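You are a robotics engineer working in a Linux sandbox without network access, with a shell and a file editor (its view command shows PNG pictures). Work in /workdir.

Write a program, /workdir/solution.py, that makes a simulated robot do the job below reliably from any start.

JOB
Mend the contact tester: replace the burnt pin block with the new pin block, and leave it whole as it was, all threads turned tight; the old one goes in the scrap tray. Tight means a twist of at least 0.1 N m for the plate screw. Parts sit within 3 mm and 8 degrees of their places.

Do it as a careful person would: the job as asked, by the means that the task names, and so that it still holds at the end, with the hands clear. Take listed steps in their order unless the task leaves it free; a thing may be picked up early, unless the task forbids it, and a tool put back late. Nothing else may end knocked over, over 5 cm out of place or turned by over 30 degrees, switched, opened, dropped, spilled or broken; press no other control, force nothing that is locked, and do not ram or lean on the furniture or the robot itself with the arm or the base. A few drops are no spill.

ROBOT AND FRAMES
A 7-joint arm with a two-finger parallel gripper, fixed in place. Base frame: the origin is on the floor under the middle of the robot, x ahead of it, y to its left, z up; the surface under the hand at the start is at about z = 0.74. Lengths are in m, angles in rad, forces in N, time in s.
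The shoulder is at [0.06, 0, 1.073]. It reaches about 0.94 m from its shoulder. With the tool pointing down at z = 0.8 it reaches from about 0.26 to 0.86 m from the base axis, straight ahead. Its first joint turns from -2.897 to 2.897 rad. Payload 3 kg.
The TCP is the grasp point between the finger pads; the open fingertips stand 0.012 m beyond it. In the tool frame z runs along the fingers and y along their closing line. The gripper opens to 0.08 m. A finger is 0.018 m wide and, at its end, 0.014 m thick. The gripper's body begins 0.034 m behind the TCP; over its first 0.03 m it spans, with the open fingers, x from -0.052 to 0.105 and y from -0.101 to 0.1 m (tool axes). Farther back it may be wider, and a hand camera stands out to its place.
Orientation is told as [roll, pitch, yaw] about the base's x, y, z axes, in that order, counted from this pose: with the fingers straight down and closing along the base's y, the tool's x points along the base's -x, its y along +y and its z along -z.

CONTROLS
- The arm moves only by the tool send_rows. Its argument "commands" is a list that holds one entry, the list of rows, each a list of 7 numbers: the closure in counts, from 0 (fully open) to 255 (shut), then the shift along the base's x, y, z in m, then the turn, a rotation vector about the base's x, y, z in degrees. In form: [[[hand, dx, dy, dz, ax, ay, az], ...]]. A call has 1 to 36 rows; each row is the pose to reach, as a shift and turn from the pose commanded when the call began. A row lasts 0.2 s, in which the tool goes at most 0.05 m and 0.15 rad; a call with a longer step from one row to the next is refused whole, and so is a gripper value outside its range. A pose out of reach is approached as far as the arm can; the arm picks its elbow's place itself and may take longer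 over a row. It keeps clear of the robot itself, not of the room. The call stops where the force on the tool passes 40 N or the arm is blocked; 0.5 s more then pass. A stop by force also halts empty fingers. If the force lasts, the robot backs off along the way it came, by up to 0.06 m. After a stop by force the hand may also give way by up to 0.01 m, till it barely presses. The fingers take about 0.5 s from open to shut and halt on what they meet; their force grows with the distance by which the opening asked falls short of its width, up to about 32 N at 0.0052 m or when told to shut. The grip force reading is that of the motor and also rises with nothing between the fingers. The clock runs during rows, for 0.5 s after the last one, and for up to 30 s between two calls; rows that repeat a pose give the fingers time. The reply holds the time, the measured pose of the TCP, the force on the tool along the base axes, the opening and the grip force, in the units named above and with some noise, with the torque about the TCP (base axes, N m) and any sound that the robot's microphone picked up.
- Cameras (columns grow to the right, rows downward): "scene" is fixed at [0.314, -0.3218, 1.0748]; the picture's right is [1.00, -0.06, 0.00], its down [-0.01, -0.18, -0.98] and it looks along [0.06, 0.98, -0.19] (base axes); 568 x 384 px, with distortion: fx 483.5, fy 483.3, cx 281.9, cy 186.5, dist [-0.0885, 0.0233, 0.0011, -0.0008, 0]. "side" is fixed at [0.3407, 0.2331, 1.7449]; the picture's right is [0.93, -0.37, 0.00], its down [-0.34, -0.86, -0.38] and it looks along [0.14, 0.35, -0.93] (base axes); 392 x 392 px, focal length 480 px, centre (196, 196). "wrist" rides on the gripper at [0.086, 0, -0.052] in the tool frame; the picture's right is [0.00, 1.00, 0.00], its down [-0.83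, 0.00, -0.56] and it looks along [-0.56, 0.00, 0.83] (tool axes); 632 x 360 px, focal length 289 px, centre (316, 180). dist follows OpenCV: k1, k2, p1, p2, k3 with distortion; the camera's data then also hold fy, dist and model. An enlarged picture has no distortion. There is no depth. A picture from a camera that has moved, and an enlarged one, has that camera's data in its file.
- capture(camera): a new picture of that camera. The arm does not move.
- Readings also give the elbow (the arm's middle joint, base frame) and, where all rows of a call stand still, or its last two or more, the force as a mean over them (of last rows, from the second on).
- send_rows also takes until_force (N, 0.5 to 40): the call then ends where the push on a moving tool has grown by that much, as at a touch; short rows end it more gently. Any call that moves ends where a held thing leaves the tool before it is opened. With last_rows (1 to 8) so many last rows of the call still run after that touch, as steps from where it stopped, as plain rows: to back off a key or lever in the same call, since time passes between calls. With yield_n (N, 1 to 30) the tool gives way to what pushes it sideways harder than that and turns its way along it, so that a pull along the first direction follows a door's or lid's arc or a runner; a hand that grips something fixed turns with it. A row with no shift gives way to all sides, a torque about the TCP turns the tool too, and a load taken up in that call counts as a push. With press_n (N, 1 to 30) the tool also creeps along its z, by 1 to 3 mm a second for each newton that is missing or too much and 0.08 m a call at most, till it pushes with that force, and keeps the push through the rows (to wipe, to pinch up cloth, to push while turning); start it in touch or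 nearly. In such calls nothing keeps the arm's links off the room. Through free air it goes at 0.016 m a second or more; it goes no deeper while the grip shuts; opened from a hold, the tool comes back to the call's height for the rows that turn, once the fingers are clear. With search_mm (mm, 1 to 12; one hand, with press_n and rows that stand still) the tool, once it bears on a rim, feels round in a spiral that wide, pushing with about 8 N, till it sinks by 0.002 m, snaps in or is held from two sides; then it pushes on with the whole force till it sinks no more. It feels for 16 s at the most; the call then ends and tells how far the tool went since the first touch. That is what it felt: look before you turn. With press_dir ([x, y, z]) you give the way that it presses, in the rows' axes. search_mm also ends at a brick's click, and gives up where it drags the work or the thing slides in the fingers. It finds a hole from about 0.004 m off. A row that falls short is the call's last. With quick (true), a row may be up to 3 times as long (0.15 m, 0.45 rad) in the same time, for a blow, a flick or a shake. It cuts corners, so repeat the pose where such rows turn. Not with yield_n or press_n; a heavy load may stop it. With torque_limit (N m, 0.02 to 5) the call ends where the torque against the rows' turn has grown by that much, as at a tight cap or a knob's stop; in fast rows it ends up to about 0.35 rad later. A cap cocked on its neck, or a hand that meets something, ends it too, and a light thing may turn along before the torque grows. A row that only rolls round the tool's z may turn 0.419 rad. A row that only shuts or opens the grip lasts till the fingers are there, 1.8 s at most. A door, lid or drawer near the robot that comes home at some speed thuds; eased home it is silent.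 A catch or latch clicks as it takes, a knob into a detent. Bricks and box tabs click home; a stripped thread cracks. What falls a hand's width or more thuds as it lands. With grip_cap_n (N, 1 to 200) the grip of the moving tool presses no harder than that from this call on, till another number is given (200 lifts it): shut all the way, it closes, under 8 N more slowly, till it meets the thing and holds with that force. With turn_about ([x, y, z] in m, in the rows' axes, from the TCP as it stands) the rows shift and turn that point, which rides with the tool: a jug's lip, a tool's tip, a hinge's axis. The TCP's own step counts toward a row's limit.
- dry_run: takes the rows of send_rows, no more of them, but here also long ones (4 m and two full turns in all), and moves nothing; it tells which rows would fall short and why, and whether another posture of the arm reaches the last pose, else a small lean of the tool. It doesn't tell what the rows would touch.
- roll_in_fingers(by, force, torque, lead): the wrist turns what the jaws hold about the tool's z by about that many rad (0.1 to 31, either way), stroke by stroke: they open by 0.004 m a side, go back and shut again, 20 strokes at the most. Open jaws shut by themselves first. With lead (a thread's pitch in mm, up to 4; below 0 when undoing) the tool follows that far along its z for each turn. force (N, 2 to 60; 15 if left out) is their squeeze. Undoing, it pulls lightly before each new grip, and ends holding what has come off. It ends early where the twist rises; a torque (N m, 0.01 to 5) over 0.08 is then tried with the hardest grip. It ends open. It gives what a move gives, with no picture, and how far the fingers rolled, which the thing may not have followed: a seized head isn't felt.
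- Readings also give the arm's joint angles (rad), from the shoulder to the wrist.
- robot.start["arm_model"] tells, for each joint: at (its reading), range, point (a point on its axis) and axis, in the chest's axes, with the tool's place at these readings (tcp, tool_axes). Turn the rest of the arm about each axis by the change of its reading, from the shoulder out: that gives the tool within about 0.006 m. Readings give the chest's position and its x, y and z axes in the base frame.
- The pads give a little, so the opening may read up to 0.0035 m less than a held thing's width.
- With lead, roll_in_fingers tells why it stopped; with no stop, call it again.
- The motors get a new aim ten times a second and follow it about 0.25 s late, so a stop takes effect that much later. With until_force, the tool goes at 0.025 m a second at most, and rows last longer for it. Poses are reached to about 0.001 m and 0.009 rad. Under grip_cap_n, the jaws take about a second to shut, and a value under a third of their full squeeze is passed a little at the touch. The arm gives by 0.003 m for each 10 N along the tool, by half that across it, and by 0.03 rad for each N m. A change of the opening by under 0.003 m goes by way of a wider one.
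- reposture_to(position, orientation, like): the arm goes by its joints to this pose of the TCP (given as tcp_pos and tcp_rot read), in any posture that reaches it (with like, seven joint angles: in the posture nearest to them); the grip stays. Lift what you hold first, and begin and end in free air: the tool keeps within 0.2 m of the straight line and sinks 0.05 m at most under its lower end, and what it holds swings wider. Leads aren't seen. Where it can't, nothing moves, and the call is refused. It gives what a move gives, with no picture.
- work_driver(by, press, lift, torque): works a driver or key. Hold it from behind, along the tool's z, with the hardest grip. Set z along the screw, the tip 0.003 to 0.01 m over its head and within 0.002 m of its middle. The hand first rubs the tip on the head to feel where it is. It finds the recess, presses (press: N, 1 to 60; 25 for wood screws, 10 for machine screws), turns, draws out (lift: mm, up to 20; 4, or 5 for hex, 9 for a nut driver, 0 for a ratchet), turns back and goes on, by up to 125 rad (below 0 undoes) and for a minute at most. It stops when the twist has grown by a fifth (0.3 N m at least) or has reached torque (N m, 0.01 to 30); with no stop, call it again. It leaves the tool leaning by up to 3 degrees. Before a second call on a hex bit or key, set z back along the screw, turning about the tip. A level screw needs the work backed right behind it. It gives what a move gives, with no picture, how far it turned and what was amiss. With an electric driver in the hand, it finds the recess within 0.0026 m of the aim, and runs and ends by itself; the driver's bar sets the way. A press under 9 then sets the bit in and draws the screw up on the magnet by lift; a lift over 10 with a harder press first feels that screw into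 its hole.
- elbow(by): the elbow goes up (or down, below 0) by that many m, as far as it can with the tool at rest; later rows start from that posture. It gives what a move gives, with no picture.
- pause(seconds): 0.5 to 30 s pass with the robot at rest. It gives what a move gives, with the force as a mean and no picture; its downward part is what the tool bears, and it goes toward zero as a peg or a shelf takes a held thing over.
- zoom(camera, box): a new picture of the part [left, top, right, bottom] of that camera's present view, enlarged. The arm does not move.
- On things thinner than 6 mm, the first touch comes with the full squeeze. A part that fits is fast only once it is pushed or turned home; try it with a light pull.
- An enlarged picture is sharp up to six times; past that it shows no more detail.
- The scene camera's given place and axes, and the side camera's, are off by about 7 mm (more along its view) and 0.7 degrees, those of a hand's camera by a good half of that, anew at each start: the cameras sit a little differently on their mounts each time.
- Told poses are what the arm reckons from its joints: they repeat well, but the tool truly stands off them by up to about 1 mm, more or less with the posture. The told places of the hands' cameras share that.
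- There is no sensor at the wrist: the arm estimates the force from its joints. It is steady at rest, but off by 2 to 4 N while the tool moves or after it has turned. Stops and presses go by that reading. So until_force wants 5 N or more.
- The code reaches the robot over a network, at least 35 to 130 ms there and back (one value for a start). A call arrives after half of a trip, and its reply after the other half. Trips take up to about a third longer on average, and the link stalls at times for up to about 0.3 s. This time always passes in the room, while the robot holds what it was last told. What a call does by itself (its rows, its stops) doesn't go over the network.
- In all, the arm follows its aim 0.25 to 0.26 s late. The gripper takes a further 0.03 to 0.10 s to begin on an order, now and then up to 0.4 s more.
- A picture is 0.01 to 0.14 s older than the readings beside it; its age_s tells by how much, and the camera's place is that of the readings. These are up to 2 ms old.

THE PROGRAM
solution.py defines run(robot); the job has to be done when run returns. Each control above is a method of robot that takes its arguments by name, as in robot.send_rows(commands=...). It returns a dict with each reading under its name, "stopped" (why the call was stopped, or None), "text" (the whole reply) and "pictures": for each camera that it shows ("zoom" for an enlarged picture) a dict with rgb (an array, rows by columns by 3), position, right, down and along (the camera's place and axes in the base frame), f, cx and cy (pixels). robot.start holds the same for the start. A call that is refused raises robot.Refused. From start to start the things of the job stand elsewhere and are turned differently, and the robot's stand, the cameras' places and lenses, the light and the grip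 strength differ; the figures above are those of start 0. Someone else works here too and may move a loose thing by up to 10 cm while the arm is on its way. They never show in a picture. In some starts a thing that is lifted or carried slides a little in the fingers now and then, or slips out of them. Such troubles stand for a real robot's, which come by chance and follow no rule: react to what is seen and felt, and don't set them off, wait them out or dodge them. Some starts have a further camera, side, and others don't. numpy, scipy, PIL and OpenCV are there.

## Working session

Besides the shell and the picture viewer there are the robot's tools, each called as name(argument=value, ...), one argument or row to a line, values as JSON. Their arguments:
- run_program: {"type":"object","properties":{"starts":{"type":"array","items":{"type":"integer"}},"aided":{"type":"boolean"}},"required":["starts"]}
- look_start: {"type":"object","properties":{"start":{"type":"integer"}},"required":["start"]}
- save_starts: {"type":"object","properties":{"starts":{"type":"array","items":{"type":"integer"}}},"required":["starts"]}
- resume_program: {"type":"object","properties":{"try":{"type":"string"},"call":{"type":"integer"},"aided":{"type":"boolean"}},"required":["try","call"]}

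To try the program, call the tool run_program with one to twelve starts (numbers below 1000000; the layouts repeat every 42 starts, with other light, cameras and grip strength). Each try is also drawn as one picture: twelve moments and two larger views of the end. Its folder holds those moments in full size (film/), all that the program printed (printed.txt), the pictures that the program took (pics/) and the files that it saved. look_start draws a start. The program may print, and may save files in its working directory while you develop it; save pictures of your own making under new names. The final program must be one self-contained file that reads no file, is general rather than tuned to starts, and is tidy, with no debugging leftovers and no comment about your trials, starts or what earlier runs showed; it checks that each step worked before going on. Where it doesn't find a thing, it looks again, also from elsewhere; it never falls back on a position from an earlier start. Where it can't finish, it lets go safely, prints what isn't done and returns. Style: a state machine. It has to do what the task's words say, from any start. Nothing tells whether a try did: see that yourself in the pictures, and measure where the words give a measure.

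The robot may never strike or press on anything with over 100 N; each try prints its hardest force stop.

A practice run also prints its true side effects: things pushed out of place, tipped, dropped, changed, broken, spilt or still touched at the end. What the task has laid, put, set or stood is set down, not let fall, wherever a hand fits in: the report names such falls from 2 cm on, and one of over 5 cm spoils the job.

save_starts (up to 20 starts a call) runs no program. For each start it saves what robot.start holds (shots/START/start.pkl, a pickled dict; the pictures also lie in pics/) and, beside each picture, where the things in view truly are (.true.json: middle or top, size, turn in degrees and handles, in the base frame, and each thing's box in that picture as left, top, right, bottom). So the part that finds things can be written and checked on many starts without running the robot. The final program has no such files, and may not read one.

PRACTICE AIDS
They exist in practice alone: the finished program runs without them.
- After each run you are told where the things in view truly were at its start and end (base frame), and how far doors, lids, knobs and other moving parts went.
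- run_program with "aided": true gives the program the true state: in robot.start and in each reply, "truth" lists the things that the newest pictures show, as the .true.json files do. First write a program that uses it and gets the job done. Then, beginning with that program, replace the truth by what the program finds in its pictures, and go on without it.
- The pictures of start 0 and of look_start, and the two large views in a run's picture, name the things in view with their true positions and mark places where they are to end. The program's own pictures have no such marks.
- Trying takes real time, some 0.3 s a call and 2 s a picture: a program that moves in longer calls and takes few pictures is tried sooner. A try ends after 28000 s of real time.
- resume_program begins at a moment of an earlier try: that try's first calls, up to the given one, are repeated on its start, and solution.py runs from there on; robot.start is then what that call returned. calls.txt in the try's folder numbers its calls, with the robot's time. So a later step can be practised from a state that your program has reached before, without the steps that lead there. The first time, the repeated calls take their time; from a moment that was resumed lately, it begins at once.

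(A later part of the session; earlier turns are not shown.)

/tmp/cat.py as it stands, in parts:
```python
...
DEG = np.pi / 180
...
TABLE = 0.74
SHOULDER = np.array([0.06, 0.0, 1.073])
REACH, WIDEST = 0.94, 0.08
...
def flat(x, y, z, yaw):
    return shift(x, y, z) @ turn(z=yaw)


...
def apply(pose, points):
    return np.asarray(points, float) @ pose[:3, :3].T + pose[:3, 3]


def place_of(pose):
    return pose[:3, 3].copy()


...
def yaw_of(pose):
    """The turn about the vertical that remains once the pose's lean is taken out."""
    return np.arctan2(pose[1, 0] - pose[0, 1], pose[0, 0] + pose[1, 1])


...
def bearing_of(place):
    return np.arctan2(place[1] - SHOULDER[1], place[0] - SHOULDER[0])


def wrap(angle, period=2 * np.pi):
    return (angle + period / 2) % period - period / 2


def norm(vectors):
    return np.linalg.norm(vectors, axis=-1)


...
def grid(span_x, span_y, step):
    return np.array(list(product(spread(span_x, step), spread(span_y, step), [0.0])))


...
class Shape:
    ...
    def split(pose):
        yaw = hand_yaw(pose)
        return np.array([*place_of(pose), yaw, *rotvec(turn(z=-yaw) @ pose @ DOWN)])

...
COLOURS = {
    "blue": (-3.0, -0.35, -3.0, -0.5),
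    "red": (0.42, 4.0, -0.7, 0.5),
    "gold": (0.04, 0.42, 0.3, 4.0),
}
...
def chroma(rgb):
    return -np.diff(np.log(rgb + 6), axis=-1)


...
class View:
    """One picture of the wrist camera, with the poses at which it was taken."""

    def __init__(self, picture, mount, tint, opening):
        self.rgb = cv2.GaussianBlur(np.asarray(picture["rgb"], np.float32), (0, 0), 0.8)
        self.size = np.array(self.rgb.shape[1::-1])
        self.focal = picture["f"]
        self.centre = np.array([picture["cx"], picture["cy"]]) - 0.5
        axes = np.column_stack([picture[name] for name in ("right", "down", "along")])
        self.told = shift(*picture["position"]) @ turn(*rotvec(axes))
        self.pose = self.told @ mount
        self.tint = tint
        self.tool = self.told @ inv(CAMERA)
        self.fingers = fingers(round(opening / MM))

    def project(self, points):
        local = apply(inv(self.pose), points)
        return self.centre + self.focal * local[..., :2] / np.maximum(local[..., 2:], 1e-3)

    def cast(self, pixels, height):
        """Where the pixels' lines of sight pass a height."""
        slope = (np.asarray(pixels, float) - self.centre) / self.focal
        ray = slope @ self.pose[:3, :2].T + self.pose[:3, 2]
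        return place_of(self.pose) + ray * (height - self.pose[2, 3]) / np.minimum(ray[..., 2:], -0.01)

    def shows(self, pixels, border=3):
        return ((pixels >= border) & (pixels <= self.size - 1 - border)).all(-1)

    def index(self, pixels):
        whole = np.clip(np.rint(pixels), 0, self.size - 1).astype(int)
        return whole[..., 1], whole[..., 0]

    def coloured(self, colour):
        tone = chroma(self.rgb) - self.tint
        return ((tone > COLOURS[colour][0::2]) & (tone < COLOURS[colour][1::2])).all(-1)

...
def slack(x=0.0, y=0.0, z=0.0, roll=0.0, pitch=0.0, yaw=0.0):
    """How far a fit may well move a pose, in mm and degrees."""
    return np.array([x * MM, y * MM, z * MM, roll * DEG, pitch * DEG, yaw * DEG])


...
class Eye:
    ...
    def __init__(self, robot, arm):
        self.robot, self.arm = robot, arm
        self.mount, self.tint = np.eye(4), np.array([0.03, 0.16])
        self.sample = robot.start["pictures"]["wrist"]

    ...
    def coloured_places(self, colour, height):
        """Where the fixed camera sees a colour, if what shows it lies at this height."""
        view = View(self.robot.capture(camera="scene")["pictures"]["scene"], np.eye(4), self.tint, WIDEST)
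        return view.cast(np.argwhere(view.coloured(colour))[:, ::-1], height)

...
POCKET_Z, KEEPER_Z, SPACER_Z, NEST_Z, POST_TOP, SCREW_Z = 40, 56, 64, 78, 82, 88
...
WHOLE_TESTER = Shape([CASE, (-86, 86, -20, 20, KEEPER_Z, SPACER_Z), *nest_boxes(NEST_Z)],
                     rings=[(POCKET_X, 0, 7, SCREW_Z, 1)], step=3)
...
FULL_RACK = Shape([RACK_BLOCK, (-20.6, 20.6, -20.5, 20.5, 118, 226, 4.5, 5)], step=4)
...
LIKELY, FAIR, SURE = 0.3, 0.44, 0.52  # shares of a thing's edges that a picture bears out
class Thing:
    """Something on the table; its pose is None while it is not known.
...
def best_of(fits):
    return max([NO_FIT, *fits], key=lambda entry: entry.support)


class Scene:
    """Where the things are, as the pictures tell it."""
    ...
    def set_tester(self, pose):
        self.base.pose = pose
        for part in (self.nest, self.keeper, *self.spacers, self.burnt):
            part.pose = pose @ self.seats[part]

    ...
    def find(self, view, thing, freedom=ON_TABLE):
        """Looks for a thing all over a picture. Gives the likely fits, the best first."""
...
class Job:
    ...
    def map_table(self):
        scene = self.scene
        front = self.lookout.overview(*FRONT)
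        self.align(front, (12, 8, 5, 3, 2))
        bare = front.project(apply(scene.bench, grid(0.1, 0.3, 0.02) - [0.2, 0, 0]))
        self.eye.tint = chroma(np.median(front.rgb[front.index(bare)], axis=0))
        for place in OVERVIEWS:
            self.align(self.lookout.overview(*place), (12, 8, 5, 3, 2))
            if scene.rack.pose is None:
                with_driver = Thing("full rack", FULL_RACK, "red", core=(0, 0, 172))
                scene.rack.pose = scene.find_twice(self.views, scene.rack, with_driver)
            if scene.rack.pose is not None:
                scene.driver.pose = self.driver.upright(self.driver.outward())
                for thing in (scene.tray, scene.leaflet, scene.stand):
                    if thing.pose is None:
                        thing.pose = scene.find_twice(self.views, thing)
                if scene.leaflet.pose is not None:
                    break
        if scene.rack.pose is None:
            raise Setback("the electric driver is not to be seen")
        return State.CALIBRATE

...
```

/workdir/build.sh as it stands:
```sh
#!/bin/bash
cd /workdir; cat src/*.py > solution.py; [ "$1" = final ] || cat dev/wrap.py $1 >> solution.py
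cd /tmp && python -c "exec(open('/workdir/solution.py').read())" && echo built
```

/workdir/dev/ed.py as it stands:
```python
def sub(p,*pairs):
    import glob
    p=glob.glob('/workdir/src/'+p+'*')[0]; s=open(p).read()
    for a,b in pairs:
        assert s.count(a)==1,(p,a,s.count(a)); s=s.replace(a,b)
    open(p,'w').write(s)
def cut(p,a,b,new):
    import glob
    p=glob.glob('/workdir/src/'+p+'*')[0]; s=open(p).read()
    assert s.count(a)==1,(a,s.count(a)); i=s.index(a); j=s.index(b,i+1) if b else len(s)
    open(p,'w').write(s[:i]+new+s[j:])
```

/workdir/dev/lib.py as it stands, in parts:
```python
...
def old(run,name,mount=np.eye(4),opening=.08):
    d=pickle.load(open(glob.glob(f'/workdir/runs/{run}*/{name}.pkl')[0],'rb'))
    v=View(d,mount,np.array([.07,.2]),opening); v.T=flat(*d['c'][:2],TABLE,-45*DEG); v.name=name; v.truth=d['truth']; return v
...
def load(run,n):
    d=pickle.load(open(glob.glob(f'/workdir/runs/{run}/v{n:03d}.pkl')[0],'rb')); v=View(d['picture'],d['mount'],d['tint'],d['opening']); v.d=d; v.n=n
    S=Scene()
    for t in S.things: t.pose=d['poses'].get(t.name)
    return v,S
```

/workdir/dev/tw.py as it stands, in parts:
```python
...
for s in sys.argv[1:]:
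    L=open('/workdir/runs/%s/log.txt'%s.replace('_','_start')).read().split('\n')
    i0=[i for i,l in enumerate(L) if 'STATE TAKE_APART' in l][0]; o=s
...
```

```bash
cd /workdir/dev && cat > /tmp/t.py <<'E'
from lib import *
import json
rows=[];seen=set()
for d in sorted(glob.glob('/workdir/runs/03[0-9]_start*'),reverse=True):
    s=d.split('start')[1]
    if s in seen or not os.path.exists(d+'/v012.pkl'): continue
    run=os.path.basename(d)
    v,_=load(run,3); v4,S=load(run,12)
    if v.focal>300 or S.tray.pose is None or S.driver.pose is None: continue
    seen.add(s); t=v4.tint
    def tone(v,p):
        px=v.project(p); px=px[v.shows(px)]
        return np.median(chroma(v.rgb[v.index(px)]),0)-t if len(px) else np.full(2,np.nan)
    tray=tone(v,apply(S.tray.pose,np.array([(x,y,.004) for x in np.linspace(-.03,.03,7) for y in(-.022,.022)])))
    gold=np.full(2,np.nan)
    for l in open(d+'/log.txt'):
        w=l.split()
        if len(w)>4 and w[1]=='FIT' and w[3]=='first':
            u,U=load(run,int(w[2])); P=U.spacers[0].pose
            if P is not None and P[2,3]<.745:
                a=np.arange(24)*15*DEG; gold=tone(u,apply(P,np.c_[.0088*np.cos(a),.0088*np.sin(a),.014+0*a])); break
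    rows.append((int(s),*tray,*gold,np.median(v.rgb),v.grain))
R=np.array(rows); print(len(R),'tray gold bright grain')
for q in (0,5,50,95,100): print(q,np.nanpercentile(R[:,1:],q,axis=0))
for n in range(1,6):
    v,_=load('039_start96',n); print(n,np.median(chroma(v.rgb),axis=(0,1)))
v,_=load('039_start96',4); print('teal',chroma(v.rgb[270,220])-[.08,.34],'wall',chroma(v.rgb[280,30])-[.08,.34],'floor',chroma(v.rgb[100,500])-[.08,.34])
v,_=load('039_start96',1); print('case',chroma(v.rgb[197,300])-[.08,.34])
# scene camera: bearing error with own median
from PIL import Image
for lim in (-.5,-.4,-.33):
  for own in (0,1):
    errs=[];seen=set()
    for d in sorted(glob.glob('/workdir/runs/03[0-9]_start*'),reverse=True):
        s=d.split('start')[1]
        if s in seen or not os.path.exists(d+'/v004.pkl') or not os.path.exists(d+'/pics/000_scene.png'): continue
        _,S=load(os.path.basename(d),4); T=S.base.pose if S.base.pose is not None else flat(.585,.507,TABLE,0); seen.add(s)
        p=json.load(open(d+'/pics/000_scene.json')); p['rgb']=np.array(Image.open(d+'/pics/000_scene.png').convert('RGB'))
        w=json.load(open(d+'/pics/000_wrist.json'))
        v=View(p,np.eye(4),np.array([.03,.16]),.08)
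        if own: v.tint=np.median(chroma(v.rgb),axis=(0,1))
        COLOURS['blue']=(-3,-.35 if lim==-.5 else -.3,-3,lim)
        b=v.cast(np.argwhere(v.coloured('blue'))[:,::-1],.828); b=b[norm(b-SHOULDER)<REACH]
        errs.append((abs(wrap(bearing_of(np.median([*b,np.array(w['position'])+[.086,0,0]],0))-bearing_of(place_of(T))))/DEG,len(b)))
    errs=np.array(errs); print(lim,own,len(errs),np.percentile(errs[:,0],[50,90,100]),np.percentile(errs[:,1],[0,10,50]))
E
./P /tmp/t.py
```

```text
67 tray gold bright grain
0 [  0.26  -0.15   0.1    0.17 113.92   0.67]
5 [  0.33  -0.14   0.13   0.37 117.97   0.71]
50 [  0.49  -0.12   0.2    0.92 136.11   0.97]
95 [  0.68  -0.1    0.21   0.96 156.8    1.52]
100 [  1.09  -0.04   0.23   0.97 193.27   1.64]
1 [0.08 0.34]
2 [0.07 0.31]
3 [0.08 0.33]
4 [0.06 0.27]
5 [0.04 0.23]
teal [-0.47 -0.17] wall [-0.06 -0.12] floor [-0.02 -0.09]
case [-0.11 -0.23]
-0.5 0 69 [1.95 4.34 8.19] [ 23.  238.8 674. ]
-0.5 1 69 [1.23 2.83 4.71] [  1.    8.8 191. ]
-0.4 0 69 [2.1  4.79 7.98] [286.  418.2 903. ]
-0.4 1 69 [2.09 4.79 8.22] [179.  320.6 769. ]
-0.33 0 69 [2.21 4.81 7.98] [291.  418.2 907. ]
-0.33 1 69 [2.13 4.87 8.37] [203.  340.2 804. ]
```

```bash
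cd /workdir/dev && cat > /tmp/e.py <<'E'
from ed import *
sub('30',
('''    "blue": (-3.0, -0.35, -3.0, -0.5),
''','''    "blue": (-3.0, -0.3, -3.0, -0.4),
'''),
('''    """One picture of the wrist camera, with the poses at which it was taken."""
''','''    """One picture of the wrist camera, with the poses at which it was taken.

    The tint is the table's colour; if it is None, the picture's prevailing colour stands for it.
    """
'''),
('''        self.tint = tint
''','''        self.tint = np.median(chroma(self.rgb), axis=(0, 1)) if tint is None else tint
'''),
('''        self.mount, self.tint = np.eye(4), np.array([0.03, 0.16])
''','''        self.mount, self.tint = np.eye(4), None
'''),
('''["scene"], np.eye(4), self.tint, WIDEST)''','''["scene"], np.eye(4), None, WIDEST)'''))
E
./P /tmp/e.py; nproc; cat > /tmp/t.py <<'E'
import os; os.environ['OMP_NUM_THREADS']=os.environ['OPENBLAS_NUM_THREADS']='1'
from lib import *
from multiprocessing import Pool
cv2.setNumThreads(1)
runs={}
for d in sorted(glob.glob('/workdir/runs/03[0-9]_start*')):
    if os.path.exists(d+'/v012.pkl'): runs[d.split('start')[1]]=os.path.basename(d)
MODES={'asis':lambda a,r:a,'yellow':lambda a,r:a*[1.06,1,.85],'bluish':lambda a,r:a*[.9,1,1.15],'dark':lambda a,r:a*.65+r.normal(0,1.5,a.shape),
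 'bright':lambda a,r:a*1.3,'blur':lambda a,r:cv2.GaussianBlur(a,(0,0),.7)+r.normal(0,1.5,a.shape),'grain':lambda a,r:a+r.normal(0,4,a.shape),
 'pale':lambda a,r:.85*a+.15*a.mean(-1,keepdims=True)}
def job(a):
    run,mode=a; r=np.random.default_rng(1)
    def mk(n,tint,mount=None):
        d=pickle.load(open(f'/workdir/runs/{run}/v{n:03d}.pkl','rb')); p=dict(d['picture']); p['rgb']=np.clip(MODES[mode](np.asarray(p['rgb'],np.float32),r),0,255).round()
        return View(p,d['mount'] if mount is None else mount,tint,d['opening'])
    u,K=load(run,12); v=mk(1,None)
    if v.focal>300: return None
    S=Scene(); f=best_of(S.find(v,Thing("tester", WHOLE_TESTER, "blue", core=(0, 0, SCREW_Z)),slack(10,10,8,0,0,6)))
    if K.base.pose is None: return run,mode,f.support,1,1
    ok=lambda f,T,per: f.support if f.pose is not None and norm(place_of(f.pose)-place_of(T))<.03 and abs(wrap(yaw_of(f.pose)-yaw_of(T),per))<.2 else -f.support
    S.set_tester(K.base.pose); fr=mk(2,None,u.d['mount'])
    t=chroma(np.median(fr.rgb[fr.index(fr.project(apply(S.bench, grid(0.1, 0.3, 0.02) - [0.2, 0, 0])))],axis=0))
    b=mk(3,t,u.d['mount'])
    rk=best_of(S.find(b,Thing("full rack", FULL_RACK, "red", core=(0, 0, 172))))
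    S.rack.pose,S.driver.pose=K.rack.pose,K.driver.pose
    tr=best_of(S.find(b,S.tray))
    return run,mode,ok(f,K.base.pose,2*np.pi),ok(rk,K.rack.pose,2*np.pi),ok(tr,K.tray.pose,np.pi/2) if K.tray.pose is not None else 1
with Pool(4) as p: R=[x for x in p.map(job,[(r,m) for m in MODES for r in list(runs.values())[::1 if m=='asis' else 2]]) if x]
for m in MODES:
    A=np.array([x[2:] for x in R if x[1]==m]); print(m,len(A),'min',A.min(0),'p10',np.percentile(A,10,axis=0),[(x[0][9:],*[round(float(y),2) for y in x[2:]]) for x in R if x[1]==m and (x[2]<SURE or min(x[3:])<FAIR)][:6])
E
time timeout 570 ./P /tmp/t.py
```

```text
2
asis 69 min [ 0.63 -0.77 -0.  ] p10 [0.66 0.82 0.71] [('28', 0.76, -0.77, 0.33), ('91', 0.7, 0.86, -0.0)]
yellow 35 min [ 0.62  0.8  -0.  ] p10 [0.64 0.82 0.7 ] [('91', 0.71, 0.86, -0.0)]
bluish 35 min [ 0.64  0.8  -0.  ] p10 [0.66 0.82 0.71] [('91', 0.7, 0.87, -0.0)]
dark 35 min [ 0.63  0.81 -0.  ] p10 [0.64 0.82 0.71] [('91', 0.71, 0.86, -0.0)]
bright 35 min [ 0.63  0.8  -0.  ] p10 [0.65 0.82 0.72] [('91', 0.7, 0.86, -0.0)]
blur 35 min [ 0.62  0.79 -0.  ] p10 [0.64 0.8  0.68] [('91', 0.65, 0.85, -0.0)]
grain 35 min [ 0.63  0.81 -0.  ] p10 [0.65 0.81 0.7 ] [('91', 0.69, 0.87, -0.0)]
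pale 35 min [ 0.62  0.79 -0.  ] p10 [0.65 0.8  0.69] [('91', 0.71, 0.86, -0.0)]
real	5m21.999s
user	10m33.106s
sys	0m3.816s
```

save_starts(
  starts=[1008,1009,1010,1011,1012,1013,1014,1015,1016,1017,1018,1019,1020,1021,1022,1023,1024,1025,1026,1027],
)

```text
shots/1008: start.pkl, pics/000_scene.true.json, pics/000_wrist.true.json, pics/000_side.true.json
shots/1009: start.pkl, pics/000_scene.true.json, pics/000_wrist.true.json, pics/000_side.true.json
shots/1010: start.pkl, pics/000_scene.true.json, pics/000_wrist.true.json, pics/000_side.true.json
shots/1011: start.pkl, pics/000_scene.true.json, pics/000_wrist.true.json, pics/000_side.true.json
shots/1012: start.pkl, pics/000_scene.true.json, pics/000_wrist.true.json, pics/000_side.true.json
shots/1013: start.pkl, pics/000_scene.true.json, pics/000_wrist.true.json, pics/000_side.true.json
shots/1014: start.pkl, pics/000_scene.true.json, pics/000_wrist.true.json, pics/000_side.true.json
shots/1015: start.pkl, pics/000_scene.true.json, pics/000_wrist.true.json, pics/000_side.true.json
shots/1016: start.pkl, pics/000_scene.true.json, pics/000_wrist.true.json, pics/000_side.true.json
shots/1017: start.pkl, pics/000_scene.true.json, pics/000_wrist.true.json, pics/000_side.true.json
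shots/1018: start.pkl, pics/000_scene.true.json, pics/000_wrist.true.json, pics/000_side.true.json
shots/1019: start.pkl, pics/000_scene.true.json, pics/000_wrist.true.json, pics/000_side.true.json
shots/1020: start.pkl, pics/000_scene.true.json, pics/000_wrist.true.json, pics/000_side.true.json
shots/1021: start.pkl, pics/000_scene.true.json, pics/000_wrist.true.json, pics/000_side.true.json
shots/1022: start.pkl, pics/000_scene.true.json, pics/000_wrist.true.json, pics/000_side.true.json
shots/1023: start.pkl, pics/000_scene.true.json, pics/000_wrist.true.json, pics/000_side.true.json
shots/1024: start.pkl, pics/000_scene.true.json, pics/000_wrist.true.json, pics/000_side.true.json
shots/1025: start.pkl, pics/000_scene.true.json, pics/000_wrist.true.json, pics/000_side.true.json
shots/1026: start.pkl, pics/000_scene.true.json, pics/000_wrist.true.json, pics/000_side.true.json
shots/1027: start.pkl, pics/000_scene.true.json, pics/000_wrist.true.json, pics/000_side.true.json
```

```bash
cd /workdir; python -c "print(1008%42, 1047%42, 1050%42, 1089%42, 1092%42, 1131%42)"
```

```text
0 39 0 39 0 39
```

save_starts(
  starts=[1028,1029,1030,1031,1032,1033,1034,1035,1036,1037,1038,1039,1040,1041,1042,1043,1044,1045,1046,1047],
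)

```text
shots/1028: start.pkl, pics/000_scene.true.json, pics/000_wrist.true.json, pics/000_side.true.json
shots/1029: start.pkl, pics/000_scene.true.json, pics/000_wrist.true.json, pics/000_side.true.json
shots/1030: start.pkl, pics/000_scene.true.json, pics/000_wrist.true.json, pics/000_side.true.json
shots/1031: start.pkl, pics/000_scene.true.json, pics/000_wrist.true.json, pics/000_side.true.json
shots/1032: start.pkl, pics/000_scene.true.json, pics/000_wrist.true.json, pics/000_side.true.json
shots/1033: start.pkl, pics/000_scene.true.json, pics/000_wrist.true.json, pics/000_side.true.json
shots/1034: start.pkl, pics/000_scene.true.json, pics/000_wrist.true.json, pics/000_side.true.json
shots/1035: start.pkl, pics/000_scene.true.json, pics/000_wrist.true.json, pics/000_side.true.json
shots/1036: start.pkl, pics/000_scene.true.json, pics/000_wrist.true.json, pics/000_side.true.json
shots/1037: start.pkl, pics/000_scene.true.json, pics/000_wrist.true.json, pics/000_side.true.json
shots/1038: start.pkl, pics/000_scene.true.json, pics/000_wrist.true.json, pics/000_side.true.json
shots/1039: start.pkl, pics/000_scene.true.json, pics/000_wrist.true.json, pics/000_side.true.json
shots/1040: start.pkl, pics/000_scene.true.json, pics/000_wrist.true.json, pics/000_side.true.json
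shots/1041: start.pkl, pics/000_scene.true.json, pics/000_wrist.true.json, pics/000_side.true.json
shots/1042: start.pkl, pics/000_scene.true.json, pics/000_wrist.true.json, pics/000_side.true.json
shots/1043: start.pkl, pics/000_scene.true.json, pics/000_wrist.true.json, pics/000_side.true.json
shots/1044: start.pkl, pics/000_scene.true.json, pics/000_wrist.true.json, pics/000_side.true.json
shots/1045: start.pkl, pics/000_scene.true.json, pics/000_wrist.true.json, pics/000_side.true.json
shots/1046: start.pkl, pics/000_scene.true.json, pics/000_wrist.true.json, pics/000_side.true.json
shots/1047: start.pkl, pics/000_scene.true.json, pics/000_wrist.true.json, pics/000_side.true.json
```

save_starts(
  starts=[1050,1051,1052,1053,1054,1055,1056,1057,1058,1059,1060,1061,1062,1063,1064,1065,1066,1067,1068,1069],
)

```text
shots/1050: start.pkl, pics/000_scene.true.json, pics/000_wrist.true.json, pics/000_side.true.json
shots/1051: start.pkl, pics/000_scene.true.json, pics/000_wrist.true.json, pics/000_side.true.json
shots/1052: start.pkl, pics/000_scene.true.json, pics/000_wrist.true.json, pics/000_side.true.json
shots/1053: start.pkl, pics/000_scene.true.json, pics/000_wrist.true.json, pics/000_side.true.json
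shots/1054: start.pkl, pics/000_scene.true.json, pics/000_wrist.true.json, pics/000_side.true.json
shots/1055: start.pkl, pics/000_scene.true.json, pics/000_wrist.true.json, pics/000_side.true.json
shots/1056: start.pkl, pics/000_scene.true.json, pics/000_wrist.true.json, pics/000_side.true.json
shots/1057: start.pkl, pics/000_scene.true.json, pics/000_wrist.true.json, pics/000_side.true.json
shots/1058: start.pkl, pics/000_scene.true.json, pics/000_wrist.true.json, pics/000_side.true.json
shots/1059: start.pkl, pics/000_scene.true.json, pics/000_wrist.true.json, pics/000_side.true.json
shots/1060: start.pkl, pics/000_scene.true.json, pics/000_wrist.true.json, pics/000_side.true.json
shots/1061: start.pkl, pics/000_scene.true.json, pics/000_wrist.true.json, pics/000_side.true.json
shots/1062: start.pkl, pics/000_scene.true.json, pics/000_wrist.true.json, pics/000_side.true.json
shots/1063: start.pkl, pics/000_scene.true.json, pics/000_wrist.true.json, pics/000_side.true.json
shots/1064: start.pkl, pics/000_scene.true.json, pics/000_wrist.true.json, pics/000_side.true.json
shots/1065: start.pkl, pics/000_scene.true.json, pics/000_wrist.true.json, pics/000_side.true.json
shots/1066: start.pkl, pics/000_scene.true.json, pics/000_wrist.true.json, pics/000_side.true.json
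shots/1067: start.pkl, pics/000_scene.true.json, pics/000_wrist.true.json, pics/000_side.true.json
shots/1068: start.pkl, pics/000_scene.true.json, pics/000_wrist.true.json, pics/000_side.true.json
shots/1069: start.pkl, pics/000_scene.true.json, pics/000_wrist.true.json, pics/000_side.true.json
```

save_starts(
  starts=[1070,1071,1072,1073,1074,1075,1076,1077,1078,1079,1080,1081,1082,1083,1084,1085,1086,1087,1088,1089],
)

```text
shots/1070: start.pkl, pics/000_scene.true.json, pics/000_wrist.true.json, pics/000_side.true.json
shots/1071: start.pkl, pics/000_scene.true.json, pics/000_wrist.true.json, pics/000_side.true.json
shots/1072: start.pkl, pics/000_scene.true.json, pics/000_wrist.true.json, pics/000_side.true.json
shots/1073: start.pkl, pics/000_scene.true.json, pics/000_wrist.true.json, pics/000_side.true.json
shots/1074: start.pkl, pics/000_scene.true.json, pics/000_wrist.true.json, pics/000_side.true.json
shots/1075: start.pkl, pics/000_scene.true.json, pics/000_wrist.true.json, pics/000_side.true.json
shots/1076: start.pkl, pics/000_scene.true.json, pics/000_wrist.true.json, pics/000_side.true.json
shots/1077: start.pkl, pics/000_scene.true.json, pics/000_wrist.true.json, pics/000_side.true.json
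shots/1078: start.pkl, pics/000_scene.true.json, pics/000_wrist.true.json, pics/000_side.true.json
shots/1079: start.pkl, pics/000_scene.true.json, pics/000_wrist.true.json, pics/000_side.true.json
shots/1080: start.pkl, pics/000_scene.true.json, pics/000_wrist.true.json, pics/000_side.true.json
shots/1081: start.pkl, pics/000_scene.true.json, pics/000_wrist.true.json, pics/000_side.true.json
shots/1082: start.pkl, pics/000_scene.true.json, pics/000_wrist.true.json, pics/000_side.true.json
shots/1083: start.pkl, pics/000_scene.true.json, pics/000_wrist.true.json, pics/000_side.true.json
shots/1084: start.pkl, pics/000_scene.true.json, pics/000_wrist.true.json, pics/000_side.true.json
shots/1085: start.pkl, pics/000_scene.true.json, pics/000_wrist.true.json, pics/000_side.true.json
shots/1086: start.pkl, pics/000_scene.true.json, pics/000_wrist.true.json, pics/000_side.true.json
shots/1087: start.pkl, pics/000_scene.true.json, pics/000_wrist.true.json, pics/000_side.true.json
shots/1088: start.pkl, pics/000_scene.true.json, pics/000_wrist.true.json, pics/000_side.true.json
shots/1089: start.pkl, pics/000_scene.true.json, pics/000_wrist.true.json, pics/000_side.true.json
```

save_starts(
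  starts=[1112,1113,1114,1115,1116,1117,1118,1119,1120,1121,1122,1123,1124,1125,1126,1127,1128,1129,1130,1131],
)

```text
shots/1112: start.pkl, pics/000_scene.true.json, pics/000_wrist.true.json, pics/000_side.true.json
shots/1113: start.pkl, pics/000_scene.true.json, pics/000_wrist.true.json, pics/000_side.true.json
shots/1114: start.pkl, pics/000_scene.true.json, pics/000_wrist.true.json, pics/000_side.true.json
shots/1115: start.pkl, pics/000_scene.true.json, pics/000_wrist.true.json, pics/000_side.true.json
shots/1116: start.pkl, pics/000_scene.true.json, pics/000_wrist.true.json, pics/000_side.true.json
shots/1117: start.pkl, pics/000_scene.true.json, pics/000_wrist.true.json, pics/000_side.true.json
shots/1118: start.pkl, pics/000_scene.true.json, pics/000_wrist.true.json, pics/000_side.true.json
shots/1119: start.pkl, pics/000_scene.true.json, pics/000_wrist.true.json, pics/000_side.true.json
shots/1120: start.pkl, pics/000_scene.true.json, pics/000_wrist.true.json, pics/000_side.true.json
shots/1121: start.pkl, pics/000_scene.true.json, pics/000_wrist.true.json, pics/000_side.true.json
shots/1122: start.pkl, pics/000_scene.true.json, pics/000_wrist.true.json, pics/000_side.true.json
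shots/1123: start.pkl, pics/000_scene.true.json, pics/000_wrist.true.json, pics/000_side.true.json
shots/1124: start.pkl, pics/000_scene.true.json, pics/000_wrist.true.json, pics/000_side.true.json
shots/1125: start.pkl, pics/000_scene.true.json, pics/000_wrist.true.json, pics/000_side.true.json
shots/1126: start.pkl, pics/000_scene.true.json, pics/000_wrist.true.json, pics/000_side.true.json
shots/1127: start.pkl, pics/000_scene.true.json, pics/000_wrist.true.json, pics/000_side.true.json
shots/1128: start.pkl, pics/000_scene.true.json, pics/000_wrist.true.json, pics/000_side.true.json
shots/1129: start.pkl, pics/000_scene.true.json, pics/000_wrist.true.json, pics/000_side.true.json
shots/1130: start.pkl, pics/000_scene.true.json, pics/000_wrist.true.json, pics/000_side.true.json
shots/1131: start.pkl, pics/000_scene.true.json, pics/000_wrist.true.json, pics/000_side.true.json
```

```bash
cd /workdir/dev && cat > /tmp/t.py <<'E'
from lib import *
rows=[];V={}
for d in glob.glob('/workdir/shots/*/start.pkl'):
    s=int(d.split('/')[-2]); st=pickle.load(open(d,'rb')); p=st['pictures']['wrist']; v=View(p,np.eye(4),None,.08); V[s]=v
    g=cv2.cvtColor(np.asarray(p['rgb'],np.float32),cv2.COLOR_RGB2GRAY)[275:350,140:500]
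    mag=lambda a:np.hypot(cv2.Sobel(a,-1,1,0),cv2.Sobel(a,-1,0,1))
    sharp=np.percentile(mag(cv2.GaussianBlur(g,(0,0),.5)),99.3)/np.percentile(mag(cv2.GaussianBlur(g,(0,0),2)),99.3)
    rows.append((s,*v.tint,np.median(v.rgb),np.percentile(v.rgb,90),v.grain,sharp,p['f']))
R=np.array(rows); old=R[R[:,0]<1000]; R=R[R[:,0]>=1000]
for c,n in enumerate(['rg','gb','med','p90','grain','sharp','f'],1):
    o=np.argsort(R[:,c]); print(n,'old %.2f..%.2f'%(old[:,c].min(),old[:,c].max()),' '.join('%d:%.2f'%(R[i,0],R[i,c]) for i in [*o[:3],*o[-3:]]))
E
./P /tmp/t.py
```

```text
rg old -0.06..0.11 1047:-0.10 1053:-0.06 1040:-0.03 1044:0.13 1051:0.13 1073:0.14
gb old 0.03..0.22 1047:0.04 1012:0.05 1065:0.05 1074:0.24 1045:0.25 1015:0.25
med old 96.66..159.57 1119:95.30 1088:100.41 1032:107.34 1063:161.29 1050:165.31 1079:185.90
p90 old 113.48..209.40 1119:120.12 1053:137.01 1018:141.05 1131:205.50 1117:207.05 1079:234.17
grain old 0.59..1.57 1018:0.53 1041:0.54 1012:0.55 1038:1.39 1130:1.39 1120:1.42
sharp old 1.77..2.72 1021:1.78 1073:1.80 1013:1.82 1031:2.81 1086:2.82 1009:2.82
f old 289.10..289.10 1039:289.10 1128:289.10 1009:289.10 1086:289.10 1036:289.10 1014:289.10
```

```bash
cd /workdir && ./build.sh
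```

```text
built
```

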